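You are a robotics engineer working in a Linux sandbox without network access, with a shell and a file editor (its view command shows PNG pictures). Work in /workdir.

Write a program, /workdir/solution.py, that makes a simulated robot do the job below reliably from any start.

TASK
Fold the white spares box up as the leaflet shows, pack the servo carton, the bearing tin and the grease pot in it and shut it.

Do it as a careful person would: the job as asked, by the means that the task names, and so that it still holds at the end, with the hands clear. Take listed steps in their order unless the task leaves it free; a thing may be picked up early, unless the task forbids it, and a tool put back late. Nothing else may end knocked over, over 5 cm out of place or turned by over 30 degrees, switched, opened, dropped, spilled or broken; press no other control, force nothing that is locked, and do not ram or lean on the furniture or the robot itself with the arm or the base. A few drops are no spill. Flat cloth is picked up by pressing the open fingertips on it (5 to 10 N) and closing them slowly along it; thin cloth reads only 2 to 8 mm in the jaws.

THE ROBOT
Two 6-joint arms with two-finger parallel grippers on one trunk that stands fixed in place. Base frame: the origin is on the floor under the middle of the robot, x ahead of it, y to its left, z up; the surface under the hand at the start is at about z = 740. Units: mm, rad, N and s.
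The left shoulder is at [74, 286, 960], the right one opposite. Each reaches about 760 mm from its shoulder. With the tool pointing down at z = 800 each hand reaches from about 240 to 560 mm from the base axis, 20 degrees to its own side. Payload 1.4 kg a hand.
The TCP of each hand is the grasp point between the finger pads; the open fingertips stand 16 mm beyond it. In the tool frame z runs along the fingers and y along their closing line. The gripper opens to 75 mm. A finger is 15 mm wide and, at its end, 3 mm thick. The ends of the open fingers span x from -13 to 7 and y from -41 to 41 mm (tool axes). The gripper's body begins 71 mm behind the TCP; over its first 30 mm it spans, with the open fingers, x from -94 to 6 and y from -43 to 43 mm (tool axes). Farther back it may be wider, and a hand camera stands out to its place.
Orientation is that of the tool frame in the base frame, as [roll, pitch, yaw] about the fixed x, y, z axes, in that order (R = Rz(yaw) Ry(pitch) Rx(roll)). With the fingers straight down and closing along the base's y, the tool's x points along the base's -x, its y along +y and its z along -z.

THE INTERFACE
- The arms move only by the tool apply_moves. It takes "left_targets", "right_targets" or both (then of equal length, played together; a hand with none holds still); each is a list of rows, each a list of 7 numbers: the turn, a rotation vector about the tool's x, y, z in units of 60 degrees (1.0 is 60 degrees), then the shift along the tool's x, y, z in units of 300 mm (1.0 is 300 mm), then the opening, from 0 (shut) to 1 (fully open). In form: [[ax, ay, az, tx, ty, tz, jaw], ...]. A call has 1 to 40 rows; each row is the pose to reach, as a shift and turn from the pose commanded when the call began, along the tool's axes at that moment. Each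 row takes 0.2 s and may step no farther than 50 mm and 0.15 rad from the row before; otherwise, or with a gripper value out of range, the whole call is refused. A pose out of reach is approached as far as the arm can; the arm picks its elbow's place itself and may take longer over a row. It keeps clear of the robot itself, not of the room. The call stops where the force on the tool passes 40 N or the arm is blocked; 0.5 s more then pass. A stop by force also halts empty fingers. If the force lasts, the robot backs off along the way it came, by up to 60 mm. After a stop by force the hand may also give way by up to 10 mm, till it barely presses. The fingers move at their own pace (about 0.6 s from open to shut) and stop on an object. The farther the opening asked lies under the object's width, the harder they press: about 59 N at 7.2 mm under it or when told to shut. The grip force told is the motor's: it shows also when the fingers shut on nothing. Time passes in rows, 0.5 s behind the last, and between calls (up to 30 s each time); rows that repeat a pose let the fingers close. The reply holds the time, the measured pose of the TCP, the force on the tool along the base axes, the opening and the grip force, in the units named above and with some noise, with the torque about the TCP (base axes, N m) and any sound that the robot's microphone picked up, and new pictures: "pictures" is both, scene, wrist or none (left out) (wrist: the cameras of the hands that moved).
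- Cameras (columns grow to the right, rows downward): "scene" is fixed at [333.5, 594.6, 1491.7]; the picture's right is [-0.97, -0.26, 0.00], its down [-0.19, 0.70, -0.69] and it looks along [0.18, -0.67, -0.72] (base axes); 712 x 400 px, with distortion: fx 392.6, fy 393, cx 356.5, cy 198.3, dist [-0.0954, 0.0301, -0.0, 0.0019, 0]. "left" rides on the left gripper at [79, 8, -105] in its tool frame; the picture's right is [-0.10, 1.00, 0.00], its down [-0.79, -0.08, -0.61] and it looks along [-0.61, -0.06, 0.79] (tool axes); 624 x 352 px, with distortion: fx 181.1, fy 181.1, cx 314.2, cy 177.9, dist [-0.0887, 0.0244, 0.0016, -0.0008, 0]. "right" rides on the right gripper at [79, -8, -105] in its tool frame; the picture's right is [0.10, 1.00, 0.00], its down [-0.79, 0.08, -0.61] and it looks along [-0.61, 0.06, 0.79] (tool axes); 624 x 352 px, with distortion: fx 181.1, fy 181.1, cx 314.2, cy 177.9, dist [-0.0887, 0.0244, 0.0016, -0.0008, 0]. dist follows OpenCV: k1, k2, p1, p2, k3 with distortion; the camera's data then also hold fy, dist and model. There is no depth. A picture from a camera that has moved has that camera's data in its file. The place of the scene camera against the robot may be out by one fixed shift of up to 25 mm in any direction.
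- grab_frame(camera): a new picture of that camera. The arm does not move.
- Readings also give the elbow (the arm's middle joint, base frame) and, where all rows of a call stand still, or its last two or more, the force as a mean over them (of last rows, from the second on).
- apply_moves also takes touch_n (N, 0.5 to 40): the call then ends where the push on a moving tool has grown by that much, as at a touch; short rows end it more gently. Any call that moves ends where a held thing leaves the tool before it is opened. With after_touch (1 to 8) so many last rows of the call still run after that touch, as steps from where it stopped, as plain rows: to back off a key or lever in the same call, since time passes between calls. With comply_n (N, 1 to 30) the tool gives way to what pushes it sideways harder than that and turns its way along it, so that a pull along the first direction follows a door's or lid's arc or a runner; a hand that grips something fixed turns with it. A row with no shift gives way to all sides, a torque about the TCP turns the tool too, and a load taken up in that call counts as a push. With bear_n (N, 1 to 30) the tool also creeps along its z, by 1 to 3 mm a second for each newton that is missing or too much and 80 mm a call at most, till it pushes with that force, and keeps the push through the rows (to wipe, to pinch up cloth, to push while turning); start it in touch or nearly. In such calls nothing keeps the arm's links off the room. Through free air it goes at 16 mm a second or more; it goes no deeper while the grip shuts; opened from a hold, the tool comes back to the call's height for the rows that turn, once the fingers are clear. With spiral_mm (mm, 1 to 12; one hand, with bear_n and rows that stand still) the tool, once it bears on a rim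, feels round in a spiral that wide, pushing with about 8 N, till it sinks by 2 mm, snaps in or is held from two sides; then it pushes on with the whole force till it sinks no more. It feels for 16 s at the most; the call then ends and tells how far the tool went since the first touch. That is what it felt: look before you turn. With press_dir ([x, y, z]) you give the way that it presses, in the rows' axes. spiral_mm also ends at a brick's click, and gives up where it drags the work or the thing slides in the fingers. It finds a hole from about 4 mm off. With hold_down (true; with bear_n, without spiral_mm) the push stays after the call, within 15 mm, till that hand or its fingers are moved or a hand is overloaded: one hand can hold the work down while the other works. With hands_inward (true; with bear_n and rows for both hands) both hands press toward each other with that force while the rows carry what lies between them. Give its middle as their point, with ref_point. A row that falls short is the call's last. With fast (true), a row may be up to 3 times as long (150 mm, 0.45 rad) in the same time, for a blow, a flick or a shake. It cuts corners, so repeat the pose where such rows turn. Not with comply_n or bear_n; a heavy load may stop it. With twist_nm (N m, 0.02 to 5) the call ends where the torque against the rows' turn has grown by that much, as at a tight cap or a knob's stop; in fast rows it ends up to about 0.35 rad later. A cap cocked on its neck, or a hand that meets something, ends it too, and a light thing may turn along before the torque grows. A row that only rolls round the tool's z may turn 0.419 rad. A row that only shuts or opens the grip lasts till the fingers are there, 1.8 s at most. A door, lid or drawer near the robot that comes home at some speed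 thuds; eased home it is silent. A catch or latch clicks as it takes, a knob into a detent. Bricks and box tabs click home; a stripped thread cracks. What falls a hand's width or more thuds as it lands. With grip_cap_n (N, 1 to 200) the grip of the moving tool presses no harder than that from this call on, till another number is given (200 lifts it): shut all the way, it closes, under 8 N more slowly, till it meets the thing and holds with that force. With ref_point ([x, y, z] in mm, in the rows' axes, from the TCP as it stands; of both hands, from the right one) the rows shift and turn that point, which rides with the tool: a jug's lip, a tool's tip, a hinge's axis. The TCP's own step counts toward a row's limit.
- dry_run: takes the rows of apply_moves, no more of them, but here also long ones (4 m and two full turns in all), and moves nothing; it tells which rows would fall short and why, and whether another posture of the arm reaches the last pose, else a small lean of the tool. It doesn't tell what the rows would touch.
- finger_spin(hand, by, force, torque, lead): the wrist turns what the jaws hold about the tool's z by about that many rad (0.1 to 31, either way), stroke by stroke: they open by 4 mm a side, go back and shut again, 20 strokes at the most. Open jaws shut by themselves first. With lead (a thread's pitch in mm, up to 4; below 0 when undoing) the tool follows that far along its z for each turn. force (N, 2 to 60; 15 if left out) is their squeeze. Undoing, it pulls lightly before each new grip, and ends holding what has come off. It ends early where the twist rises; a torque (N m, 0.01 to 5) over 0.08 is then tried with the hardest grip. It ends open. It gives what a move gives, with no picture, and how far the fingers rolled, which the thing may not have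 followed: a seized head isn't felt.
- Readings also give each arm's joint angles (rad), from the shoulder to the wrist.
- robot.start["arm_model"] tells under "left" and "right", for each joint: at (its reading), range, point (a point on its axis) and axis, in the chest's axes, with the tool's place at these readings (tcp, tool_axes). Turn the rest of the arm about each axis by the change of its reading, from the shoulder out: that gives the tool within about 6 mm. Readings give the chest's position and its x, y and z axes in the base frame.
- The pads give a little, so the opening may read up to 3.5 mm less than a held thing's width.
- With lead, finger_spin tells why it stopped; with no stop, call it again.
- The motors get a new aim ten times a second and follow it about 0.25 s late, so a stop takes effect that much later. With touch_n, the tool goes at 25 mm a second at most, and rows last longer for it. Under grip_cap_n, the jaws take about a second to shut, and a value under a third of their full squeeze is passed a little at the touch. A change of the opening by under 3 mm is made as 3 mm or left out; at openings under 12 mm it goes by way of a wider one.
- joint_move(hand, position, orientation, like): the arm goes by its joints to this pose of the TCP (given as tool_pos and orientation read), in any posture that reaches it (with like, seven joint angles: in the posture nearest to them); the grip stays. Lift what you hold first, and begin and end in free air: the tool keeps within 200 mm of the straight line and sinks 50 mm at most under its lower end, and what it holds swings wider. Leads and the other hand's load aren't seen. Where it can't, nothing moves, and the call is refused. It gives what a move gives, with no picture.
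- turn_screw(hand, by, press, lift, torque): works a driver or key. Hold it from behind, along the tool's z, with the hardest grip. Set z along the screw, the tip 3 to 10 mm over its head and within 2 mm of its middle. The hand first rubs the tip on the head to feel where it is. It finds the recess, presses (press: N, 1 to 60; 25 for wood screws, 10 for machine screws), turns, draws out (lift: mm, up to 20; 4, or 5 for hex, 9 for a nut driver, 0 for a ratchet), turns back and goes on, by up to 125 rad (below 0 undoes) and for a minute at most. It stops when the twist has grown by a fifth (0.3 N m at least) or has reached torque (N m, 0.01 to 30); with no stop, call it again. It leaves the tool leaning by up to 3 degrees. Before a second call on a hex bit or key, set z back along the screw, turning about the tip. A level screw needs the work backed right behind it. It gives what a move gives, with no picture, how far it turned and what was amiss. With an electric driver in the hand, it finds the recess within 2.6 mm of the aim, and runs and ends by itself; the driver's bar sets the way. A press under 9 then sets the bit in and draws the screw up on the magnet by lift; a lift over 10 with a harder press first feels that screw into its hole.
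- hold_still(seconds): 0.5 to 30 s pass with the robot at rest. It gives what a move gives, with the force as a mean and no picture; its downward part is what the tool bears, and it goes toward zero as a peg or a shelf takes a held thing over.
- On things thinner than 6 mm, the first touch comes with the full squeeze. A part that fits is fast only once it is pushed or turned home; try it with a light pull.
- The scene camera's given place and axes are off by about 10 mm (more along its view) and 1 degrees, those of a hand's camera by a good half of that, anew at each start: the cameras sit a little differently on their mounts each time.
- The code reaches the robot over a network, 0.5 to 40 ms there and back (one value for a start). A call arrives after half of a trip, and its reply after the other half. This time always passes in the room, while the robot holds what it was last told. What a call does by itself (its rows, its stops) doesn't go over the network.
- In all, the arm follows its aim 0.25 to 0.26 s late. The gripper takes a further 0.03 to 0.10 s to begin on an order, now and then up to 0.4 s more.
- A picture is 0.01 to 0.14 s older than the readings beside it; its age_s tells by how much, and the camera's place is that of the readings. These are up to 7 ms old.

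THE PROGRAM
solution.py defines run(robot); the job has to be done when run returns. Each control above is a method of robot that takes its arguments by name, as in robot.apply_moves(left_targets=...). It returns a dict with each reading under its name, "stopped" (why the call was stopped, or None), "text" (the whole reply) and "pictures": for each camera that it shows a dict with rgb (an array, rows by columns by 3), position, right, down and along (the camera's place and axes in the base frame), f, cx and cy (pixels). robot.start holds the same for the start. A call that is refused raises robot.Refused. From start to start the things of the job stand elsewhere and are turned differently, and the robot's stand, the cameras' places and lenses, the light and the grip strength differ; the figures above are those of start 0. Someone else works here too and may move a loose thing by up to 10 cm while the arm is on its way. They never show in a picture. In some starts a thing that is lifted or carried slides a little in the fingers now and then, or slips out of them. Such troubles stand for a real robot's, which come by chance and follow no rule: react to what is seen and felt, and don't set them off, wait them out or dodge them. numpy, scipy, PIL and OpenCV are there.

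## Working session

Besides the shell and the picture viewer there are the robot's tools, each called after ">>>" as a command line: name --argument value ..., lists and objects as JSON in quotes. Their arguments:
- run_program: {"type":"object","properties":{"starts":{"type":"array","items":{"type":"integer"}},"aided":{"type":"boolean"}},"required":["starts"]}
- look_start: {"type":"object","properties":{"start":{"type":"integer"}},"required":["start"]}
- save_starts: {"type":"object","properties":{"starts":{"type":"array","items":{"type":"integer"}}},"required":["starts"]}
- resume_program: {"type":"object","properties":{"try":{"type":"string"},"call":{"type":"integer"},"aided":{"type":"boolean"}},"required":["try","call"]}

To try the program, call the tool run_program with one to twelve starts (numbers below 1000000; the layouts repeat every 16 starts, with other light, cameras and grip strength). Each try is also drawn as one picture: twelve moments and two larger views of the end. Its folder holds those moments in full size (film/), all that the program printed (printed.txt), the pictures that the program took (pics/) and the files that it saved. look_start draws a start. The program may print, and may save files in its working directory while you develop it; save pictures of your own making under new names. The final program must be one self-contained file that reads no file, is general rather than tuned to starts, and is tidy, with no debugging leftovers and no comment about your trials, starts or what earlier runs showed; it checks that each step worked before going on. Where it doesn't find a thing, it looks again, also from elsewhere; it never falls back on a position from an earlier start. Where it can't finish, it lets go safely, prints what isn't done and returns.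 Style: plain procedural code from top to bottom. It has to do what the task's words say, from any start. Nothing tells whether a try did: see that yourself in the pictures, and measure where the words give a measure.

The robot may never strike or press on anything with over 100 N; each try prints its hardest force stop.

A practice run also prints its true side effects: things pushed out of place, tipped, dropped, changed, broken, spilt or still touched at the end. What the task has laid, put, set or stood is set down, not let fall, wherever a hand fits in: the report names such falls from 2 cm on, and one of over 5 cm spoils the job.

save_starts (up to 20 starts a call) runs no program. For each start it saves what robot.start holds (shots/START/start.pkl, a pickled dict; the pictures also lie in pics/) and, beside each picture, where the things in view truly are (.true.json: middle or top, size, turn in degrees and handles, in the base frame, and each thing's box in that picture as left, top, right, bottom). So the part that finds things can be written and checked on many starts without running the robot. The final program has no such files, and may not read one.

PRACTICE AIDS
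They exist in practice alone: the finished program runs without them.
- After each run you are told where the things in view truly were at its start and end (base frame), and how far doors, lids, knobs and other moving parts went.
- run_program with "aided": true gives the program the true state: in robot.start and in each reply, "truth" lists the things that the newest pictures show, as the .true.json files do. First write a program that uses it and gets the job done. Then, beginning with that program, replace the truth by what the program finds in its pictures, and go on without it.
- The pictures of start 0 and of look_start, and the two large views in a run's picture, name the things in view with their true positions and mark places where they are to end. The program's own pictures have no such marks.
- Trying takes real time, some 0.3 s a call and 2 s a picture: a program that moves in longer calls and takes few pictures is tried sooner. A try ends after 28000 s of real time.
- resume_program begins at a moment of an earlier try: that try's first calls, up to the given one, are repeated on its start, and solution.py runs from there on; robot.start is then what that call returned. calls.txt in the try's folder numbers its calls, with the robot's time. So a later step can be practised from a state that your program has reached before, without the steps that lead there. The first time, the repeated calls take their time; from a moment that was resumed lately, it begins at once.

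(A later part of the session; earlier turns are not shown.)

>>> run_program --starts '[0,1,2,6,7,11]' --aided true

```text
start 0: the program ran to its end; ended at 702 s after 481 calls; force stops 0; side effects: none; picture: runs/065_start0/film.png
truly, at the start (base frame, mm): white spares box middle [419.0, -33.0, 741.0], turned 28.0 degrees; servo carton middle [520.0, -328.0, 750.0], turned 93.0 degrees; white spares box inside top [418.0, -31.0, 743.0], turned 28.0 degrees; bearing tin middle [435.0, -281.0, 749.0], turned -64.0 degrees; grease pot middle [580.0, -243.0, 750.0], turned -107.0 degrees; white spares box left back ear middle [269.0, -1.0, 741.0], turned to 0.0 degrees (shut 90.0, open 0.0); white spares box left lid wing middle [231.0, 90.0, 741.0], turned to 0.0 degrees (shut 90.0, open 0.0); white spares box back wall middle [372.0, 55.0, 741.0], turned to -0.0 degrees (shut 90.0, open 0.0); white spares box lid middle [326.0, 138.0, 741.0], turned to -0.0 degrees (shut 90.0, open 0.0); white spares box left front ear middle [364.0, -177.0, 741.0], turned to -0.0 degrees (shut 90.0, open 0.0); white spares box left side middle [316.0, -89.0, 741.0], turned to 0.0 degrees (shut 90.0, open 0.0); white spares box lid flap middle [284.0, 217.0, 741.0], turned to 0.0 degrees (shut 90.0, open 0.0); white spares box right lid wing middle [418.0, 191.0, 741.0], turned to 0.0 degrees (shut 90.0, open 0.0); white spares box right back ear middle [475.0, 110.0, 741.0], turned to 0.0 degrees (shut 90.0, open 0.0); white spares box wall top middle [480.0, -146.0, 741.0], turned to -0.0 degrees (shut 90.0, open 0.0); white spares box inner wall middle [494.0, -171.0, 741.0], turned to -0.0 degrees (shut 90.0, open 0.0)
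truly, at the end (base frame, mm): white spares box middle [391.0, -43.0, 742.0], turned -5.0 degrees; servo carton middle [520.0, -328.0, 750.0], turned 93.0 degrees; white spares box inside top [391.0, -41.0, 743.0], turned -5.0 degrees; bearing tin middle [430.0, -341.0, 749.0], turned -71.0 degrees; grease pot middle [502.0, -403.0, 750.0], turned -125.0 degrees; white spares box inner wall middle [381.0, -150.0, 780.0], turned to 64.1 degrees (shut 90.0, open 0.0); white spares box wall top middle [379.0, -166.0, 759.0], turned to 55.3 degrees (shut 90.0, open 0.0); white spares box right front ear middle [450.0, -125.0, 771.0], turned to 78.1 degrees (shut 90.0, open 0.0); white spares box front wall middle [382.0, -141.0, 749.0], turned to 15.9 degrees (shut 90.0, open 0.0); white spares box lid middle [408.0, 151.0, 741.0], turned to 0.0 degrees (shut 90.0, open 0.0); white spares box left front ear middle [316.0, -114.0, 772.0], turned to 76.5 degrees (shut 90.0, open 0.0); white spares box lid flap middle [416.0, 240.0, 742.0], turned to 0.3 degrees (shut 90.0, open 0.0); white spares box right lid wing middle [514.0, 144.0, 742.0], turned to 0.1 degrees (shut 90.0, open 0.0); white spares box back wall middle [400.0, 57.0, 742.0], turned to -0.1 degrees (shut 90.0, open 0.0); white spares box left lid wing middle [303.0, 164.0, 742.0], turned to 0.0 degrees (shut 90.0, open 0.0); white spares box right side middle [486.0, -51.0, 767.0], turned to 81.1 degrees (shut 90.0, open 0.0)
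truly, parts that move: white spares box left back ear turns from 90 (shut) to 0 (open) degrees: 0 at the start, -13.9 to 172 on the way, 99.3 at the end; white spares box left lid wing turns from 90 (shut) to 0 (open) degrees: 0 at the start, 0 to 0 on the way, 0 at the end; white spares box back wall turns from 90 (shut) to 0 (open) degrees: -0 at the start, -0.8 to 0.1 on the way, -0.1 at the end; white spares box lid turns from 90 (shut) to 0 (open) degrees: -0 at the start, -0.5 to 1.3 on the way, 0 at the end; white spares box left front ear turns from 90 (shut) to 0 (open) degrees: -0 at the start, -13.9 to 148.4 on the way, 76.5 at the end; white spares box left side turns from 90 (shut) to 0 (open) degrees: 0 at the start, 0 to 141.3 on the way, 80.1 at the end; white spares box lid flap turns from 90 (shut) to 0 (open) degrees: 0 at the start, 0 to 0.3 on the way, 0.3 at the end; white spares box right lid wing turns from 90 (shut) to 0 (open) degrees: 0 at the start, 0 to 0.1 on the way, 0.1 at the end

start 1: the program ran to its end; ended at 915 s after 596 calls; force stops 0; side effects: none; picture: runs/065_start1/film.png
truly, at the start (base frame, mm): white spares box middle [431.0, 132.0, 741.0], turned 1.0 degrees; servo carton middle [405.0, -156.0, 750.0], turned 145.0 degrees; white spares box inside top [431.0, 134.0, 743.0], turned 1.0 degrees; bearing tin middle [570.0, -155.0, 749.0], turned 97.0 degrees; grease pot middle [615.0, -75.0, 750.0], turned -112.0 degrees; white spares box left side middle [314.0, 129.0, 741.0], turned to -0.0 degrees (shut 90.0, open 0.0); white spares box left front ear middle [316.0, 29.0, 741.0], turned to -0.0 degrees (shut 90.0, open 0.0); white spares box left back ear middle [311.0, 228.0,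 741.0], turned to 0.0 degrees (shut 90.0, open 0.0); white spares box inner wall middle [435.0, -25.0, 741.0], turned to -0.0 degrees (shut 90.0, open 0.0); white spares box front wall middle [433.0, 32.0, 741.0], turned to -0.0 degrees (shut 90.0, open 0.0); white spares box back wall middle [428.0, 232.0, 741.0], turned to -0.0 degrees (shut 90.0, open 0.0); white spares box wall top middle [434.0, 3.0, 741.0], turned to -0.0 degrees (shut 90.0, open 0.0); white spares box left lid wing middle [319.0, 327.0, 741.0], turned to 0.0 degrees (shut 90.0, open 0.0); white spares box right side middle [548.0, 135.0, 741.0], turned to 0.0 degrees (shut 90.0, open 0.0); white spares box lid middle [426.0, 326.0, 741.0], turned to -0.0 degrees (shut 90.0, open 0.0); white spares box right front ear middle [550.0, 35.0, 741.0], turned to -0.0 degrees (shut 90.0, open 0.0)
truly, at the end (base frame, mm): white spares box middle [395.0, -66.0, 741.0], turned -4.0 degrees; servo carton middle [401.0, -304.0, 750.0], turned 178.0 degrees; white spares box inside top [395.0, -64.0, 743.0], turned -4.0 degrees; bearing tin middle [551.0, -250.0, 749.0], turned 87.0 degrees; grease pot middle [492.0, -301.0, 750.0], turned -135.0 degrees; white spares box wall top middle [390.0, -137.0, 793.0], turned to 82.8 degrees (shut 90.0, open 0.0); white spares box front wall middle [390.0, -140.0, 767.0], turned to 89.5 degrees (shut 90.0, open 0.0); white spares box inner wall middle [390.0, -133.0, 768.0], turned to 96.3 degrees (shut 90.0, open 0.0); white spares box lid flap middle [407.0, 118.0, 890.0], turned to 100.8 degrees (shut 90.0, open 0.0); white spares box right side middle [487.0, -72.0, 767.0], turned to 88.9 degrees (shut 90.0, open 0.0); white spares box left side middle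 [303.0, -60.0, 767.0], turned to 88.9 degrees (shut 90.0, open 0.0); white spares box right back ear middle [463.0, -5.0, 768.0], turned to 99.3 degrees (shut 90.0, open 0.0); white spares box lid middle [405.0, 91.0, 827.0], turned to 9.4 degrees (shut 90.0, open 0.0); white spares box left lid wing middle [299.0, 101.0, 829.0], turned to 0.0 degrees (shut 90.0, open 0.0); white spares box left back ear middle [336.0, 4.0, 768.0], turned to 99.6 degrees (shut 90.0, open 0.0); white spares box back wall middle [401.0, 27.0, 758.0], turned to 40.2 degrees (shut 90.0, open 0.0)
truly, parts that move: white spares box left side turns from 90 (shut) to 0 (open) degrees: -0 at the start, -0 to 136.7 on the way, 88.9 at the end; white spares box left front ear turns from 90 (shut) to 0 (open) degrees: -0 at the start, -4.4 to 147.5 on the way, 89.6 at the end; white spares box left back ear turns from 90 (shut) to 0 (open) degrees: 0 at the start, -4.4 to 172 on the way, 99.6 at the end; white spares box inner wall turns from 90 (shut) to 0 (open) degrees: -0 at the start, -0 to 109.1 on the way, 96.3 at the end; white spares box front wall turns from 90 (shut) to 0 (open) degrees: -0 at the start, -1.5 to 90.6 on the way, 89.5 at the end; white spares box back wall turns from 90 (shut) to 0 (open) degrees: -0 at the start, -1 to 42.4 on the way, 40.2 at the end; white spares box wall top turns from 90 (shut) to 0 (open) degrees: -0 at the start, -0.1 to 97.2 on the way, 82.8 at the end; white spares box left lid wing turns from 90 (shut) to 0 (open) degrees: 0 at the start, 0 to 0.1 on the way, 0 at the end

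start 2: the program ran to its end; ended at 945 s after 663 calls; force stops 1, the hardest at 40 N; side effects: none; picture: runs/065_start2/film.png
truly, at the start (base frame, mm): white spares box middle [468.0, 12.0, 741.0], turned -21.0 degrees; servo carton middle [484.0, -246.0, 750.0], turned -7.0 degrees; white spares box inside top [468.0, 13.0, 743.0], turned -21.0 degrees; bearing tin middle [387.0, -313.0, 749.0], turned 52.0 degrees; grease pot middle [383.0, -173.0, 750.0], turned -117.0 degrees; white spares box inner wall middle [413.0, -135.0, 741.0], turned to -0.0 degrees (shut 90.0, open 0.0); white spares box wall top middle [423.0, -109.0, 741.0], turned to -0.0 degrees (shut 90.0, open 0.0); white spares box left side middle [358.0, 53.0, 741.0], turned to 0.0 degrees (shut 90.0, open 0.0); white spares box front wall middle [433.0, -82.0, 741.0], turned to -0.0 degrees (shut 90.0, open 0.0); white spares box left front ear middle [323.0, -41.0, 741.0], turned to -0.0 degrees (shut 90.0, open 0.0); white spares box left back ear middle [393.0, 146.0, 741.0], turned to 0.0 degrees (shut 90.0, open 0.0); white spares box right front ear middle [542.0, -123.0, 741.0], turned to -0.0 degrees (shut 90.0, open 0.0); white spares box back wall middle [503.0, 105.0, 741.0], turned to -0.0 degrees (shut 90.0, open 0.0); white spares box left lid wing middle [438.0, 234.0, 741.0], turned to 0.0 degrees (shut 90.0, open 0.0); white spares box right side middle [578.0, -29.0, 741.0], turned to 0.0 degrees (shut 90.0, open 0.0); white spares box lid middle [536.0, 194.0, 741.0], turned to 0.0 degrees (shut 90.0, open 0.0)
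truly, at the end (base frame, mm): white spares box middle [397.0, -109.0, 741.0], turned -1.0 degrees; servo carton middle [521.0, -298.0, 750.0], turned 1.0 degrees; white spares box inside top [397.0, -107.0, 743.0], turned -1.0 degrees; bearing tin middle [387.0, -313.0, 749.0], turned 52.0 degrees; grease pot middle [456.0, -347.0, 750.0], turned -147.0 degrees; white spares box lid flap middle [399.0, 146.0, 788.0], turned to 100.9 degrees (shut 90.0, open 0.0); white spares box inner wall middle [396.0, -215.0, 779.0], turned to 64.6 degrees (shut 90.0, open 0.0); white spares box wall top middle [396.0, -233.0, 759.0], turned to 57.0 degrees (shut 90.0, open 0.0); white spares box right front ear middle [464.0, -188.0, 771.0], turned to 75.3 degrees (shut 90.0, open 0.0); white spares box lid middle [399.0, 84.0, 758.0], turned to 0.0 degrees (shut 90.0, open 0.0); white spares box front wall middle [396.0, -208.0, 749.0], turned to 16.4 degrees (shut 90.0, open 0.0); white spares box left front ear middle [328.0, -187.0, 771.0], turned to 74.1 degrees (shut 90.0, open 0.0); white spares box right lid wing middle [505.0, 86.0, 759.0], turned to 0.3 degrees (shut 90.0, open 0.0); white spares box right side middle [492.0, -110.0, 767.0], turned to 81.0 degrees (shut 90.0, open 0.0); white spares box left lid wing middle [292.0, 88.0, 759.0], turned to 0.7 degrees (shut 90.0, open 0.0); white spares box left side middle [301.0, -108.0, 767.0], turned to 80.3 degrees (shut 90.0, open 0.0)
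truly, parts that move: white spares box inner wall turns from 90 (shut) to 0 (open) degrees: -0 at the start, -0 to 109.7 on the way, 64.6 at the end; white spares box wall top turns from 90 (shut) to 0 (open) degrees: -0 at the start, -0.1 to 96.9 on the way, 57 at the end; white spares box left side turns from 90 (shut) to 0 (open) degrees: 0 at the start, 0 to 136.1 on the way, 80.3 at the end; white spares box front wall turns from 90 (shut) to 0 (open) degrees: -0 at the start, -1.1 to 94 on the way, 16.4 at the end; white spares box left front ear turns from 90 (shut) to 0 (open) degrees: -0 at the start, -3.2 to 144.1 on the way, 74.1 at the end; white spares box left back ear turns from 90 (shut) to 0 (open) degrees: 0 at the start, -3.2 to 172 on the way, 99.1 at the end; white spares box right front ear turns from 90 (shut) to 0 (open) degrees: -0 at the start, -5.5 to 146.5 on the way, 75.3 at the end; white spares box back wall turns from 90 (shut) to 0 (open) degrees: -0 at the start, -0.9 to 33 on the way, 8 at the end

start 6: the program ran to its end; ended at 629 s after 392 calls; force stops 0; side effects: none; picture: runs/065_start6/film.png
truly, at the start (base frame, mm): white spares box middle [469.0, 227.0, 741.0], turned 27.0 degrees; servo carton middle [378.0, -34.0, 750.0], turned 97.0 degrees; white spares box inside top [469.0, 229.0, 743.0], turned 27.0 degrees; bearing tin middle [579.0, -124.0, 749.0], turned -90.0 degrees; grease pot middle [514.0, -204.0, 750.0], turned -162.0 degrees; white spares box left side middle [365.0, 175.0, 741.0], turned to 0.0 degrees (shut 90.0, open 0.0); white spares box left back ear middle [320.0, 264.0, 741.0], turned to 0.0 degrees (shut 90.0, open 0.0); white spares box left front ear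 middle [410.0, 85.0, 741.0], turned to -0.0 degrees (shut 90.0, open 0.0); white spares box left lid wing middle [286.0, 356.0, 741.0], turned to 0.0 degrees (shut 90.0, open 0.0); white spares box back wall middle [425.0, 316.0, 741.0], turned to -0.0 degrees (shut 90.0, open 0.0); white spares box front wall middle [514.0, 138.0, 741.0], turned to -0.0 degrees (shut 90.0, open 0.0); white spares box wall top middle [527.0, 112.0, 741.0], turned to -0.0 degrees (shut 90.0, open 0.0); white spares box inner wall middle [540.0, 87.0, 741.0], turned to -0.0 degrees (shut 90.0, open 0.0); white spares box lid middle [382.0, 401.0, 741.0], turned to 0.0 degrees (shut 90.0, open 0.0); white spares box right side middle [574.0, 280.0, 741.0], turned to 0.0 degrees (shut 90.0, open 0.0); white spares box right back ear middle [529.0, 368.0, 741.0], turned to 0.0 degrees (shut 90.0, open 0.0)
truly, at the end (base frame, mm): white spares box middle [390.0, 39.0, 742.0], turned 19.0 degrees; servo carton middle [373.0, -311.0, 750.0], turned -3.0 degrees; white spares box inside top [390.0, 41.0, 743.0], turned 19.0 degrees; bearing tin middle [460.0, -311.0, 749.0], turned -110.0 degrees; grease pot middle [529.0, -264.0, 750.0], turned -167.0 degrees; white spares box inner wall middle [426.0, -66.0, 815.0], turned to 13.0 degrees (shut 90.0, open 0.0); white spares box wall top middle [424.0, -59.0, 787.0], turned to 6.8 degrees (shut 90.0, open 0.0); white spares box left front ear middle [344.0, -61.0, 776.0], turned to 72.7 degrees (shut 90.0, open 0.0); white spares box front wall middle [419.0, -44.0, 763.0], turned to 56.8 degrees (shut 90.0, open 0.0); white spares box left back ear middle [294.0, 84.0, 777.0], turned to 83.7 degrees (shut 90.0, open 0.0); white spares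 box lid middle [327.0, 223.0, 741.0], turned to 0.0 degrees (shut 90.0, open 0.0); white spares box back wall middle [358.0, 133.0, 742.0], turned to -0.1 degrees (shut 90.0, open 0.0); white spares box left lid wing middle [225.0, 191.0, 742.0], turned to 0.3 degrees (shut 90.0, open 0.0); white spares box right front ear middle [484.0, -6.0, 776.0], turned to 83.9 degrees (shut 90.0, open 0.0); white spares box right back ear middle [437.0, 134.0, 776.0], turned to 82.4 degrees (shut 90.0, open 0.0); white spares box lid flap middle [298.0, 308.0, 742.0], turned to 0.3 degrees (shut 90.0, open 0.0)
truly, parts that move: white spares box left side turns from 90 (shut) to 0 (open) degrees: 0 at the start, 0 to 137 on the way, 65.3 at the end; white spares box left back ear turns from 90 (shut) to 0 (open) degrees: 0 at the start, -5 to 163.1 on the way, 83.7 at the end; white spares box left front ear turns from 90 (shut) to 0 (open) degrees: -0 at the start, -5 to 142.4 on the way, 72.7 at the end; white spares box left lid wing turns from 90 (shut) to 0 (open) degrees: 0 at the start, 0 to 0.4 on the way, 0.3 at the end; white spares box back wall turns from 90 (shut) to 0 (open) degrees: -0 at the start, -0.1 to 0.2 on the way, -0.1 at the end; white spares box front wall turns from 90 (shut) to 0 (open) degrees: -0 at the start, -0.5 to 102.3 on the way, 56.8 at the end; white spares box wall top turns from 90 (shut) to 0 (open) degrees: -0 at the start, -0.1 to 19.1 on the way, 6.8 at the end; white spares box inner wall turns from 90 (shut) to 0 (open) degrees: -0 at the start, -0 to 46.4 on the way, 13 at the end

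start 7: the program ran to its end; ended at 1233 s after 769 calls; force stops 1, the hardest at 40 N; side effects: none; picture: runs/065_start7/film.png
truly, at the start (base frame, mm): white spares box middle [290.0, 185.0, 741.0], turned -12.0 degrees; servo carton middle [476.0, -71.0, 750.0], turned 76.0 degrees; white spares box inside top [291.0, 187.0, 743.0], turned -12.0 degrees; bearing tin middle [482.0, -259.0, 749.0], turned 123.0 degrees; grease pot middle [361.0, -94.0, 750.0], turned -64.0 degrees; white spares box right side middle [405.0, 160.0, 741.0], turned to 0.0 degrees (shut 90.0, open 0.0); white spares box right back ear middle [425.0, 258.0, 741.0], turned to 0.0 degrees (shut 90.0, open 0.0); white spares box back wall middle [311.0, 283.0, 741.0], turned to -0.0 degrees (shut 90.0, open 0.0); white spares box right front ear middle [384.0, 63.0, 741.0], turned to -0.0 degrees (shut 90.0, open 0.0); white spares box front wall middle [269.0, 88.0, 741.0], turned to -0.0 degrees (shut 90.0, open 0.0); white spares box wall top middle [263.0, 59.0, 741.0], turned to -0.0 degrees (shut 90.0, open 0.0); white spares box left side middle [176.0, 210.0, 741.0], turned to -0.0 degrees (shut 90.0, open 0.0); white spares box inner wall middle [257.0, 32.0, 741.0], turned to -0.0 degrees (shut 90.0, open 0.0); white spares box right lid wing middle [436.0, 356.0, 741.0], turned to 0.0 degrees (shut 90.0, open 0.0); white spares box lid middle [331.0, 375.0, 741.0], turned to 0.0 degrees (shut 90.0, open 0.0); white spares box left back ear middle [197.0, 307.0, 741.0], turned to 0.0 degrees (shut 90.0, open 0.0)
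truly, at the end (base frame, mm): white spares box middle [428.0, -8.0, 741.0], turned -80.0 degrees; servo carton middle [458.0, -58.0, 753.0], turned 7.0 degrees; white spares box inside top [429.0, -8.0, 743.0], turned -80.0 degrees; bearing tin middle [449.0, 25.0, 752.0], turned 127.0 degrees; grease pot middle [411.0, -23.0, 753.0], turned -92.0 degrees; white spares box left lid wing middle [529.0, 110.0, 851.0], turned to 49.7 degrees (shut 90.0, open 0.0); white spares box left side middle [412.0, 83.0, 767.0], turned to 88.9 degrees (shut 90.0, open 0.0); white spares box right side middle [443.0, -99.0, 767.0], turned to 88.9 degrees (shut 90.0, open 0.0); white spares box right lid wing middle [562.0, -86.0, 851.0], turned to 50.6 degrees (shut 90.0, open 0.0); white spares box left back ear middle [482.0, 66.0, 768.0], turned to 99.2 degrees (shut 90.0, open 0.0); white spares box right back ear middle [504.0, -60.0, 768.0], turned to 98.8 degrees (shut 90.0, open 0.0); white spares box wall top middle [358.0, -20.0, 793.0], turned to 82.5 degrees (shut 90.0, open 0.0); white spares box lid flap middle [559.0, 14.0, 911.0], turned to 101.0 degrees (shut 90.0, open 0.0); white spares box inner wall middle [361.0, -19.0, 768.0], turned to 96.6 degrees (shut 90.0, open 0.0); white spares box lid middle [558.0, 14.0, 843.0], turned to 26.4 degrees (shut 90.0, open 0.0); white spares box front wall middle [354.0, -20.0, 767.0], turned to 89.5 degrees (shut 90.0, open 0.0)
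truly, parts that move: white spares box right side turns from 90 (shut) to 0 (open) degrees: 0 at the start, 0 to 138.7 on the way, 88.9 at the end; white spares box right back ear turns from 90 (shut) to 0 (open) degrees: 0 at the start, -8.4 to 172 on the way, 98.8 at the end; white spares box back wall turns from 90 (shut) to 0 (open) degrees: -0 at the start, -0.7 to 89.2 on the way, 44.9 at the end; white spares box right front ear turns from 90 (shut) to 0 (open) degrees: -0 at the start, -8.4 to 147.2 on the way, 89.6 at the end; white spares box front wall turns from 90 (shut) to 0 (open) degrees: -0 at the start, -1.5 to 90.6 on the way, 89.5 at the end; white spares box wall top turns from 90 (shut) to 0 (open) degrees: -0 at the start, -0.1 to 97.2 on the way, 82.5 at the end; white spares box left side turns from 90 (shut) to 0 (open) degrees: -0 at the start, -0 to 139.2 on the way, 88.9 at the end; white spares box inner wall turns from 90 (shut) to 0 (open) degrees: -0 at the start, -0 to 108.3 on the way, 96.6 at the end

start 11: the program ran to its end; ended at 1355 s after 852 calls; force stops 1, the hardest at 40 N; side effects: none; picture: runs/065_start11/film.png
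truly, at the start (base frame, mm): white spares box middle [417.0, 243.0, 741.0], turned 165.0 degrees; servo carton middle [337.0, -155.0, 750.0], turned 55.0 degrees; white spares box inside top [416.0, 242.0, 743.0], turned 165.0 degrees; bearing tin middle [254.0, -87.0, 749.0], turned 87.0 degrees; grease pot middle [475.0, -170.0, 750.0], turned -22.0 degrees; white spares box back wall middle [390.0, 147.0, 741.0], turned to -0.0 degrees (shut 90.0, open 0.0); white spares box right back ear middle [278.0, 178.0, 741.0], turned to 0.0 degrees (shut 90.0, open 0.0); white spares box right side middle [304.0, 274.0, 741.0], turned to 0.0 degrees (shut 90.0, open 0.0); white spares box lid flap middle [342.0, -31.0, 741.0], turned to 0.0 degrees (shut 90.0, open 0.0); white spares box lid middle [366.0, 56.0, 741.0], turned to 0.0 degrees (shut 90.0, open 0.0); white spares box right lid wing middle [262.0, 81.0, 741.0], turned to 0.0 degrees (shut 90.0, open 0.0); white spares box left back ear middle [504.0, 117.0, 741.0], turned to 0.0 degrees (shut 90.0, open 0.0); white spares box front wall middle [443.0, 340.0, 741.0], turned to -0.0 degrees (shut 90.0, open 0.0); white spares box right front ear middle [330.0, 371.0, 741.0], turned to -0.0 degrees (shut 90.0, open 0.0); white spares box left side middle [530.0, 213.0, 741.0], turned to 0.0 degrees (shut 90.0, open 0.0); white spares box wall top middle [450.0, 368.0, 741.0], turned to -0.0 degrees (shut 90.0, open 0.0)
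truly, at the end (base frame, mm): white spares box middle [433.0, 13.0, 741.0], turned -99.0 degrees; servo carton middle [438.0, -36.0, 753.0], turned -9.0 degrees; white spares box inside top [435.0, 13.0, 743.0], turned -99.0 degrees; bearing tin middle [456.0, 46.0, 752.0], turned 24.0 degrees; grease pot middle [406.0, 11.0, 753.0], turned -50.0 degrees; white spares box right lid wing middle [538.0, -105.0, 849.0], turned to 49.6 degrees (shut 90.0, open 0.0); white spares box right side middle [418.0, -78.0, 767.0], turned to 88.9 degrees (shut 90.0, open 0.0); white spares box left side middle [448.0, 104.0, 767.0], turned to 88.8 degrees (shut 90.0, open 0.0); white spares box left lid wing middle [569.0, 91.0, 849.0], turned to 51.3 degrees (shut 90.0, open 0.0); white spares box right back ear middle [488.0, -61.0, 768.0], turned to 99.9 degrees (shut 90.0, open 0.0); white spares box left back ear middle [508.0, 65.0, 768.0], turned to 99.7 degrees (shut 90.0, open 0.0); white spares box wall top middle [363.0, 24.0, 793.0], turned to 82.6 degrees (shut 90.0, open 0.0); white spares box lid flap middle [569.0, -9.0, 910.0], turned to 100.2 degrees (shut 90.0, open 0.0); white spares box inner wall middle [367.0, 24.0, 768.0], turned to 96.5 degrees (shut 90.0, open 0.0); white spares box front wall middle [360.0, 25.0, 767.0], turned to 89.5 degrees (shut 90.0, open 0.0); white spares box lid middle [566.0, -9.0, 841.0], turned to 27.3 degrees (shut 90.0, open 0.0)
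truly, parts that move: white spares box back wall turns from 90 (shut) to 0 (open) degrees: -0 at the start, -0.7 to 84.9 on the way, 42.8 at the end; white spares box right back ear turns from 90 (shut) to 0 (open) degrees: 0 at the start, -14.6 to 172 on the way, 99.9 at the end; white spares box right side turns from 90 (shut) to 0 (open) degrees: 0 at the start, 0 to 141.6 on the way, 88.9 at the end; white spares box lid flap turns from 90 (shut) to 0 (open) degrees: 0 at the start, 0 to 169.6 on the way, 100.2 at the end; white spares box lid turns from 90 (shut) to 0 (open) degrees: 0 at the start, -0.2 to 58.1 on the way, 27.3 at the end; white spares box right lid wing turns from 90 (shut) to 0 (open) degrees: 0 at the start, -1.1 to 87.7 on the way, 49.6 at the end; white spares box left back ear turns from 90 (shut) to 0 (open) degrees: 0 at the start, -5.4 to 172 on the way, 99.7 at the end; white spares box front wall turns from 90 (shut) to 0 (open) degrees: -0 at the start, -2.2 to 90.5 on the way, 89.5 at the end
```

```bash
cd /workdir; for s in 0 1 2; do echo "== $s"; grep -E "^(CK|OBS|TROUBLE|EXC|END|!!|plan|at exc)|DESYNC" runs/065_start$s/out.txt | cut -c1-170; done
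```

```text
== 0
plan 203,652 ['385,30,20', '396,30,20', '385,-60,0', '420,-10,-80']
!! stopped stopped in row 4 (right hand): the held thing left the tool; the commanded pose is now the
TROUBLE a move ended early: stopped in row 4 (right hand): the held thing left the tool; the commanded pose is now the [('put_aside', 1325), ('carry_part', 1290)] | box=4
OBS t138 545/618 err 0,-1,0  | box=390,11,21,0
CK ready 102
OBS t161 537/621 err -1,2,0  | box=387,10,21,0
OBS t215 531/662 err -1,0,0  | BE+=-1 FE+=-1 S+=82
CK fold up side wall 1 149
CK slide the box back 149
OBS t237 540/666 err 0,-1,0  | S-=16
OBS t284 569/777 err -3,0,0  | BE-=-1 FE-=-1 S-=82
CK fold up side wall -1 190
CK slide the box back 190
OBS t304 531/773 err -2,-1,0 T+4 I-7 | box=388,18,21,0 I=12 T=1
OBS t324 563/771 err -2,-1,0 T+4 I-5 | box=387,22,21,0 I=22 T=0
CK lift the edge of the front 216
OBS t368 544/806 err -1,-1,0 T+4 I-4 | BE+=84
CK fold in the ears 1 241
OBS t414 547/838 err -1,1,0  | FE+=78 S+=83
CK fold in the ears -1 266
OBS t442 586/969 err 0,1,0 T+4 I-7 | F=41 FE+=78 FE-=76 I=23 T=2
CK raise the front 284
OBS t471 626/969 err -1,0,0  | F=36 FE+=78 FE-=76 I=15 T=46
CK crease the top of the front 302
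OBS t520 683/1013 err -1,1,0 T+3 I-7 | box=403,25,20,0
CK roll the front over 334
OBS t535 686/1031 err 0,1,0 I-6 | 
OBS t548 668/1027 err 0,1,0 I-6 | 
OBS t561 685/1035 err 0,0,0 I-5 | 
CK lock the tabs 364
OBS t607 677/1028 err -1,0,0 I-6 BE--3 | BE+=100 box=406,25,19,0 I=109
CK press the back ears in 383
OBS t622 355/1044 err 3,2,1 FE-+6 F+38 T+19 I+40 S-+5 FE++6 BE--3 VIS! | box=387,-92,-3,0 F=52 FE+=84 FE-=84 I=61 S+=85 S-=85 T=52
CK slide the box over 395
TROUBLE the fingers did not get the front wall [('raise_lid', 1725), ('pinch_front', 1662)] | box=390,-43,-3,1 F=5 FE+=77 FE-=76 I=53 S+=83 S-=82 T=39
OBS t637 405/1012 err -1,0,0 FE-+7 F+34 T+9 I+9 FE++6 VIS! | box=389,-53,-3,0 F=18 T=44
TROUBLE the fingers did not get the front wall [('raise_lid', 1725), ('pinch_front', 1662)] | I=59 T=49
OBS t653 568/1008 err 2,2,0 T-4 I-6 | box=389,-55,-3,0
TROUBLE the fingers did not get the front wall [('raise_lid', 1725), ('pinch_front', 1662)] | box=390,-55,-3,0 I=64 T=54
OBS t668 556/1010 err 2,1,0 T-8 I-11 | box=390,-60,-4,0
TROUBLE the fingers did not get the front wall [('raise_lid', 1725), ('pinch_front', 1662)] | box=391,-50,-4,1 F=2 FE+=86 FE-=86 I=89 T=74
OBS t683 516/1011 err 0,1,0 T-11 I-12 | box=390,-52,-4,0 F=16 FE+=78 FE-=76 I=64 T=55
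TROUBLE the fingers did not get the front wall [('raise_lid', 1725), ('pinch_front', 1662)] | box=392,-41,-5,0 F=3 FE+=87 FE-=87 I=90 T=74
OBS t697 531/1017 err 0,3,0 T-11 I-12 | box=391,-43,-5,0 F=16 FE+=78 FE-=76 I=64 S+=81 S-=80 T=55
EXC Trouble('could not raise the back wall') [('job', 2000), ('fold_lid', 1913), ('persist', 1100)]
at exc | 
END wall 1255 cpu 50 clock 701 B=0 BE+=99 BE-=99 flap=0 F=15 FE+=78 FE-=76 I=64 lid=0 S+=81 S-=80 T=55 W+=0 W-=0
== 1
plan 284,724 ['385,30,20', '396,30,20', '385,-60,0', '420,-10,-80']
OBS t143 585/625 err -1,-1,0  | box=393,50,17,0
CK ready 91
OBS t167 580/625 err -2,0,0  | box=391,50,17,0
OBS t190 569/616 err -1,0,0  | box=381,47,16,0 S+=23
OBS t242 613/668 err -1,-2,0  | BE+=-1 FE+=-1 S+=82
CK fold up side wall 1 151
OBS t254 621/674 err -1,-2,0  | box=402,38,20,0
CK slide the box back 160
OBS t277 607/671 err -1,-2,0  | box=403,39,20,0 S-=17
OBS t329 629/783 err -1,0,0  | BE-=-1 FE-=-1 S-=81
CK fold up side wall -1 207
CK slide the box back 207
OBS t351 636/780 err 0,-3,0 I-3 | box=398,53,20,0 I=7 T=4
OBS t371 634/782 err -1,-2,0  | box=396,59,19,0 I=18 T=4
CK lift the edge of the front 233
OBS t414 623/816 err -1,-2,0  | BE+=84 S+=82
CK fold in the ears 1 258
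OBS t461 601/850 err -2,0,0  | FE+=77 S+=82
CK fold in the ears -1 283
OBS t488 645/967 err -1,-1,0 I-5 | F=41 FE+=77 FE-=76 I=20 T=7
CK raise the front 300
OBS t518 662/972 err 0,-1,0 T-4 I+4 | F=39 FE+=77 FE-=76 I=14 T=48
CK crease the top of the front 318
!! stopped stopped in row 3 (right hand): the held thing left the tool; the commanded pose is now the
OBS t564 678/1041 err -1,-1,0  | box=414,59,19,0 I=103 T=76
CK roll the front over 351
!! heard click, click
OBS t579 686/1052 err -1,-1,0 T-14 I+8 | 
CK lock the tabs 361
OBS t624 715/1058 err -2,-2,0 T-13 I+8 | BE+=100 box=416,60,18,0
CK press the back ears in 380
OBS t639 638/1047 err -3,-1,0 T-13 I+7 | box=394,-51,1,0
CK slide the box over 392
OBS t672 677/1069 err -3,-1,-1 T-13 I+7 | B=28 box=393,-57,1,0 lid=10 T=84
OBS t703 677/1122 err -3,-1,-1 T-13 I+7 | lid=10
CK raise the back wall 431
OBS t731 682/1051 err -2,-1,0 T-14 I+7 | B=4 box=394,-56,-1,0 lid=4
CK lay the lid down 447
OBS t753 676/1045 err -2,1,0 T-14 I+8 | B=6 box=392,-65,-1,0 flap=20 lid=4
OBS t791 723/1157 err -2,0,-1 T-15 I+8 | box=392,-66,0,0 flap=101
CK fold the flap 484
OBS t825 580/975 err -2,-2,0 T-15 I+8 | lid=10
CK raise the lid 505
TROUBLE the right hand does not reach [359. -71. 763.] [('turn_box', 1774), ('slide_box', 1691)] | box=392,-66,-1,0
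OBS t843 613/989 err -3,-1,-1 T-15 I+8 | box=393,-66,-1,0
TROUBLE the right hand does not reach [359. -71. 763.] [('turn_box', 1774), ('slide_box', 1691)] | box=393,-67,-2,0
OBS t859 621/1003 err -2,-1,-1 T-15 I+8 | 
TROUBLE the right hand does not reach [359. -71. 763.] [('turn_box', 1774), ('slide_box', 1691)] | box=394,-65,-3,0
OBS t876 595/1003 err -2,-2,0 T-15 I+8 | 
TROUBLE the right hand does not reach [359. -71. 763.] [('turn_box', 1774), ('slide_box', 1691)] | B=40 box=394,-66,-3,0
OBS t893 560/989 err -1,-1,-1 T-15 I+8 B+3 | 
TROUBLE the right hand does not reach [359. -71. 763.] [('turn_box', 1774), ('slide_box', 1691)] | box=395,-66,-4,0
OBS t911 571/981 err -2,-2,0 T-16 I+9 B+4 | 
EXC Trouble('could not turn the box') [('job', 2000), ('pack_and_shut', 1920), ('persist', 1100)]
at exc | 
END wall 1643 cpu 78 clock 915 B=40 BE+=99 BE-=99 flap=100 F=89 FE+=89 FE-=89 I=96 lid=9 S+=88 S-=88 T=82 W+=0 W-=0
== 2
plan 290,716 ['390,30,20', '396,30,20', '390,-60,0', '420,-10,-80']
OBS t125 580/627 err 1,-1,0  | box=405,21,16,0
CK ready 92
OBS t148 581/624 err 0,0,0  | box=404,21,16,0
OBS t171 584/626 err 0,0,1  | box=399,20,15,0 S+=17
OBS t224 625/674 err 0,-2,1  | BE+=-1 FE+=-1 S+=81
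CK fold up side wall 1 152
CK slide the box back 152
OBS t247 612/673 err 0,-2,0 S-+3 | box=402,24,16,0 S-=16
OBS t299 691/787 err -3,0,0  | BE-=-1 FE-=-1 S-=81
CK fold up side wall -1 199
CK slide the box back 199
OBS t318 678/785 err -2,-2,0 T+3 I-5 | 
OBS t338 670/783 err -2,-1,0 T+3 I-6 | box=400,30,15,0 I=17 T=3
CK lift the edge of the front 225
OBS t381 583/801 err -1,-2,0 T+5 I-7 S-+4 | BE+=82 box=399,31,15,0
CK fold in the ears 1 250
OBS t427 567/834 err -1,1,0 T+5 I-7 | FE+=75 S+=82
CK fold in the ears -1 275
OBS t453 585/972 err 1,0,0 T+4 FE++14 I-5 VIS! | F=40 FE+=75 FE-=74 I=23 T=7
CK raise the front 292
OBS t483 640/970 err 1,-1,0  | F=39 FE+=75 FE-=74 I=16 T=43
CK crease the top of the front 310
!! stopped stopped in row 3 (right hand): the held thing left the tool; the commanded pose is now the
!! stopped stopped in row 3 (right hand): the held thing left the tool; the commanded pose is now the
OBS t545 472/1031 err 1,1,0 T+3 FE+-8 S+-12 FE--9 S--11 BE++10 VIS! | box=413,15,15,0 F=53 FE+=83 FE-=83 I=58 S-=85 T=54
!! stopped stopped in row 3 (right hand): the held thing left the tool; the commanded pose is now the
OBS t589 612/948 err 1,0,1 T-25 FE+-5 I+16 FE--6 S--3 VIS! | box=414,16,15,0
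CK roll the front over 387
OBS t603 678/1047 err 1,-1,1  | 
OBS t616 675/1039 err 0,-1,1  | 
OBS t629 681/1049 err 0,-1,1  | 
CK lock the tabs 417
OBS t675 686/1056 err 0,-1,0  | BE+=100
CK press the back ears in 436
OBS t689 734/1079 err 3,0,1 T-3 | box=393,-64,0,0
CK slide the box over 448
OBS t720 608/1041 err 2,0,0 T-4 | box=391,-71,0,0 lid=2
CK raise the back wall 467
OBS t748 452/1075 err 1,0,1 F+36 T+12 FE++5 I+49 B-7 FE-+5 VIS! | B=20 box=394,-98,-1,0 F=54 FE+=84 FE-=84 I=60 S+=85 S-=85 T=53
TROUBLE the fingers did not get the front wall [('flatten_lid', 1751), ('pinch_front', 1662)] | box=396,-48,-1,0 F=3 FE+=75 FE-=74 I=50 lid=0 S+=82 S-=81 T=44
OBS t765 353/993 err 1,0,0 F+36 T+6 FE++9 I+9 B+7 S++3 FE-+10 S-+4 VIS! | B=13 box=396,-83,-1,0 F=17
TROUBLE the fingers did not get the front wall [('flatten_lid', 1751), ('pinch_front', 1662)] | I=57 T=48
OBS t781 523/1019 err 2,3,0 I-7 | 
OBS t806 535/1024 err 1,3,1 I-8 | B=4 box=397,-87,-1,0
CK lay the lid down 531
!! stopped stopped in row 2 (left hand): the force on the tool passed its limit at 40 N (the readings
TROUBLE a move ended early: stopped in row 2 (left hand): the force on the tool passed its limit at 40 N (the readings [('fold_flap', 1765), ('nip', 1390)] | box=396,-93,
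OBS t831 608/1025 err 2,0,0 I-9 | box=396,-93,-1,0
OBS t868 646/1154 err 2,-1,0 I-9 | B=6 box=396,-93,-1,0 flap=101
CK fold the flap 577
TROUBLE the fingers did not get the front wall [('raise_lid', 1725), ('pinch_front', 1662)] | box=396,-94,-1,0
OBS t883 637/1158 err 2,-1,0 I-9 | box=396,-95,-1,0
TROUBLE the fingers did not get the front wall [('raise_lid', 1725), ('pinch_front', 1662)] | 
OBS t897 632/1156 err 2,-1,0 I-9 | 
TROUBLE the fingers did not get the front wall [('raise_lid', 1725), ('pinch_front', 1662)] | box=396,-96,-1,0 T=50
OBS t912 639/1161 err 3,-1,0 I-10 | 
TROUBLE the fingers did not get the front wall [('raise_lid', 1725), ('pinch_front', 1662)] | box=396,-97,-1,0 I=61 T=52
OBS t926 639/1161 err 3,-1,0 I-13 | B=8
TROUBLE the fingers did not get the front wall [('raise_lid', 1725), ('pinch_front', 1662)] | box=397,-109,-1,0 I=65 T=57
OBS t941 606/1170 err 3,-1,1 T-6 I-16 | 
EXC Trouble('could not raise the lid') [('job', 2000), ('fold_lid', 1916), ('persist', 1100)]
at exc | 
END wall 1693 cpu 64 clock 944 B=8 BE+=98 BE-=99 flap=100 F=16 FE+=75 FE-=74 I=64 lid=0 S+=81 S-=80 T=57 W+=0 W-=0
```

```bash
cd /workdir; for s in 6 7 11; do echo "== $s"; grep -E "^(CK|OBS|TROUBLE|EXC|END|!!|plan|at exc)|DESYNC" runs/065_start$s/out.txt | sed 's/; the commanded.*//' | cut -c1-150 | awk '/^OBS/ && !/VIS!/ {sub(/ err .*\|/," |")} {print}' ; done
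```

```text
== 6
plan 235,596 ['385,30,20', '396,30,20', '385,-60,0', '420,-10,-80']
OBS t161 571/625 | box=383,41,20,0
CK ready 100
OBS t184 577/623 | box=382,40,20,0 S+=16
OBS t236 587/670 | BE+=-1 FE+=-1 S+=83
CK fold up side wall 1 147
OBS t248 574/678 | box=387,32,20,0
CK slide the box back 156
OBS t271 594/681 | box=387,31,19,0 S-=18
OBS t322 601/785 | BE-=-1 FE-=-1 S-=81
CK fold up side wall -1 203
CK slide the box back 203
OBS t342 613/782 | box=386,35,19,0 I=11 T=1
OBS t362 653/781 | box=385,41,19,0 I=21 T=0
CK lift the edge of the front 229
OBS t405 666/813 | BE+=84
CK fold in the ears 1 254
OBS t451 603/846 | FE+=84 S+=84
CK fold in the ears -1 279
OBS t477 583/912 | box=390,40,19,0 F=43 FE+=84 FE-=72 I=23 T=3
CK raise the front 296
OBS t507 533/969 err -2,-2,0 T+23 I-20 VIS! | F=50 FE+=84 FE-=72 I=20 S-=70 T=6
OBS t537 555/1091 err -1,-1,0 T+39 I-40 VIS! | F=53 FE+=84 FE-=72 I=16 T=6
OBS t566 643/1087 err -1,-2,0 T+39 I-42 VIS! | F=55 FE+=84 FE-=72 I=15 T=6
OBS t595 610/1008 err 1,0,0 T+28 I-30 VIS! | F=56 FE+=84 FE-=72 I=13 T=7
OBS t625 613/993 err 1,0,0 T+26 I-28 VIS! | F=57 FE+=84 FE-=73 I=13 T=7
EXC Trouble('could not crease the top of the front') [('job', 2000), ('fold_body', 1904), ('persist', 1100)]
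at exc | 
END wall 1155 cpu 54 clock 629 B=0 BE+=82 BE-=83 flap=0 F=56 FE+=83 FE-=72 I=13 lid=0 S+=82 S-=65 T=6 W+=0 W-=0
== 7
plan 115,588 ['385,30,20', '396,30,20', '385,-60,0', '420,-10,-80']
OBS t158 581/618 | box=381,28,16,0
CK ready 109
OBS t181 572/617 | box=379,27,16,0
OBS t204 573/619 | box=369,25,15,0 S+=24
OBS t257 621/665 | BE+=-1 box=370,28,16,0 FE+=-1 S+=82
CK fold up side wall 1 169
OBS t269 615/670 | box=404,33,19,0
CK slide the box back 178
!! stopped stopped in row 10 (right hand): the force on the tool passed its limit at 40 N (the readin
TROUBLE a move ended early: stopped in row 10 (right hand): the force on the tool passed its limit at 40 N (the readin [('fold_side', 1450), ('nip', 1
OBS t297 586/666 | 
OBS t348 627/776 | BE-=-1 FE-=-1 S-=83
CK fold up side wall -1 233
CK slide the box back 233
OBS t369 665/780 | box=399,38,18,0 I=8 T=6
OBS t388 683/776 | box=399,39,18,0 I=17 T=8
CK lift the edge of the front 259
OBS t431 623/816 | BE+=82
CK fold in the ears 1 284
OBS t477 582/842 | FE+=76 S+=83
CK fold in the ears -1 309
OBS t505 625/970 | F=38 FE+=76 FE-=76 I=19 T=10
CK raise the front 327
OBS t534 619/964 | F=37 FE+=76 FE-=76 I=13
CK crease the top of the front 345
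!! stopped stopped in row 3 (right hand): the held thing left the tool
!! stopped stopped in row 3 (right hand): the held thing left the tool
OBS t585 655/1032 | box=417,38,17,0 I=103 T=76
CK roll the front over 380
!! heard click, click
OBS t600 663/1043 | 
CK lock the tabs 390
OBS t645 692/1053 | BE+=100
CK press the back ears in 409
OBS t660 689/1036 | box=398,-56,0,0
CK slide the box over 421
OBS t693 720/1077 | B=28 box=397,-62,0,0 lid=10 T=84
OBS t725 731/1137 | 
CK raise the back wall 460
OBS t752 674/1036 | B=4 box=397,-60,0,0 lid=4
CK lay the lid down 476
OBS t772 718/1036 | box=397,-60,0,0 flap=20
OBS t810 749/1164 | B=6 box=397,-60,0,0 flap=101
CK fold the flap 513
OBS t844 621/1000 | lid=10
CK raise the lid 534
OBS t863 673/1068 | box=429,-13,-80,0
CK turn the box 547
OBS t932 699/1092 err 0,-2,0 lid+12 T-15 I+8 B-10 VIS! | box=430,-12,-80,0
CK pack the parts 589
OBS t987 757/1294 | B=44 box=378,-17,-78,0 flap=101 lid=26 W+=51 W-=50
OBS t1017 739/1242 | box=424,-6,-79,0
TROUBLE the fingers did not get a wing [('shut_box', 1873), ('tuck_wings', 1823)] | 
OBS t1047 778/1243 | box=425,-7,-79,0
!! stopped stopped in row 5 (left hand): the held thing left the tool
TROUBLE the fingers did not get a wing [('shut_box', 1873), ('tuck_wings', 1823)] | 
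OBS t1086 770/1264 | 
!! stopped stopped in row 5 (left hand): the held thing left the tool
TROUBLE the fingers did not get a wing [('shut_box', 1873), ('tuck_wings', 1823)] | 
OBS t1124 758/1250 | T=82
TROUBLE the fingers did not get a wing [('shut_box', 1873), ('tuck_wings', 1823)] | 
OBS t1157 779/1265 | 
TROUBLE the fingers did not get a wing [('shut_box', 1873), ('tuck_wings', 1823)] | 
OBS t1191 769/1255 | 
TROUBLE the fingers did not get a wing [('shut_box', 1873), ('tuck_wings', 1823)] | 
OBS t1225 769/1257 | 
EXC Trouble('could not shut the lid') [('job', 2000), ('pack_and_shut', 1922), ('persist', 1100)]
at exc | 
END wall 2327 cpu 114 clock 1232 B=44 BE+=98 BE-=99 flap=101 F=89 FE+=89 FE-=89 I=96 lid=26 S+=88 S-=88 T=82 W+=50 W-=49
== 11
plan 227,568 ['385,-30,160', '396,-30,160', '385,60,180', '420,10,260']
!! stopped stopped in row 10 (right hand): the held thing left the tool
TROUBLE a move ended early: stopped in row 10 (right hand): the held thing left the tool
OBS t180 555/618 | box=398,-32,159,0
CK ready 128
OBS t203 553/616 | box=396,-31,160,0
OBS t227 546/617 | box=387,-28,160,0
OBS t280 599/662 | BE-=-1 FE-=-1 S-=82
CK fold up side wall 1 188
OBS t292 589/665 | box=413,-31,160,0
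CK slide the box back 197
OBS t317 571/658 | 
OBS t369 588/770 | S+=60
OBS t422 488/699 | BE+=-1 FE+=-1 S+=84
CK fold up side wall -1 278
CK slide the box back 278
OBS t442 583/720 | box=412,-33,160,0 I=3 T=7
OBS t462 595/737 | box=406,-40,160,0 I=17 T=7
CK lift the edge of the front 304
OBS t506 544/800 err -1,1,0 BE--4 BE+-83 VIS! | BE-=84
CK fold in the ears 1 329
OBS t553 519/839 | FE-=76 S-=82
CK fold in the ears -1 354
!! stopped stopped in row 10 (left hand): the force on the tool passed its limit at 40 N (the reading
TROUBLE a move ended early: stopped in row 10 (left hand): the force on the tool passed its limit at 40 N (the reading [('raise_front', 1544), ('move'
OBS t576 536/845 | box=410,-45,161,0 T=9
OBS t604 509/837 | F=34 FE+=76 FE-=76 I=21 T=11
CK raise the front 391
OBS t636 529/901 | F=35 FE+=76 FE-=76 I=15
CK crease the top of the front 409
!! stopped stopped in row 3 (left hand): the held thing left the tool
OBS t683 580/1004 | box=426,-47,161,0 I=103 T=76
CK roll the front over 441
!! heard click, click
OBS t698 628/1048 | 
CK lock the tabs 451
OBS t744 640/1054 | BE-=100 box=428,-48,162,0
CK press the back ears in 470
OBS t759 609/1074 | box=406,59,180,0
CK slide the box over 482
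OBS t791 661/1083 | box=404,65,180,0 lid=9
OBS t825 654/1134 | box=405,65,-180,0 lid=10
CK raise the back wall 520
OBS t853 622/1049 | B=4 box=405,65,-179,0 lid=4
CK lay the lid down 536
OBS t872 622/1050 | box=405,66,-179,0 flap=20
OBS t911 650/1172 | B=6 box=405,67,-180,0 flap=100
CK fold the flap 573
OBS t946 543/978 | lid=10
CK raise the lid 594
OBS t966 660/1117 | B=40 box=437,17,-100,0
CK turn the box 607
!! stopped stopped in row 5 (right hand): the held thing left the tool
TROUBLE a move ended early: stopped in row 5 (right hand): the held thing left the tool
OBS t1017 633/1113 | 
OBS t1069 678/1111 | box=438,21,-100,0
CK pack the parts 678
OBS t1126 763/1254 err 1,-3,0 lid-31 W--3 T-12 I+7 B-45 VIS! | box=428,23,-102,0 flap=100 W+=50 W-=52
TROUBLE the fingers did not get a wing [('shut_box', 1873), ('tuck_wings', 1823)] | 
OBS t1159 712/1214 err 0,-3,0 lid-30 VIS! | box=426,25,-102,0
TROUBLE the fingers did not get a wing [('shut_box', 1873), ('tuck_wings', 1823)] | 
OBS t1192 701/1210 | 
TROUBLE the fingers did not get a wing [('shut_box', 1873), ('tuck_wings', 1823)] | 
OBS t1225 728/1239 | B=43 I=96
TROUBLE the fingers did not get a wing [('shut_box', 1873), ('tuck_wings', 1823)] | 
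OBS t1259 705/1233 | 
OBS t1284 701/1235 | box=434,12,-100,0 lid=28
TROUBLE the fingers did not get a wing [('shut_box', 1873), ('tuck_wings', 1823)] | 
OBS t1314 712/1224 | 
TROUBLE the fingers did not get a wing [('shut_box', 1873), ('tuck_wings', 1823)] | 
OBS t1347 705/1219 | I=96
EXC Trouble('could not shut the lid') [('job', 2000), ('pack_and_shut', 1922), ('persist', 1100)]
at exc | 
END wall 2418 cpu 114 clock 1354 B=42 BE+=99 BE-=99 flap=100 F=89 FE+=89 FE-=89 I=96 lid=27 S+=88 S-=88 T=82 W+=49 W-=51
```

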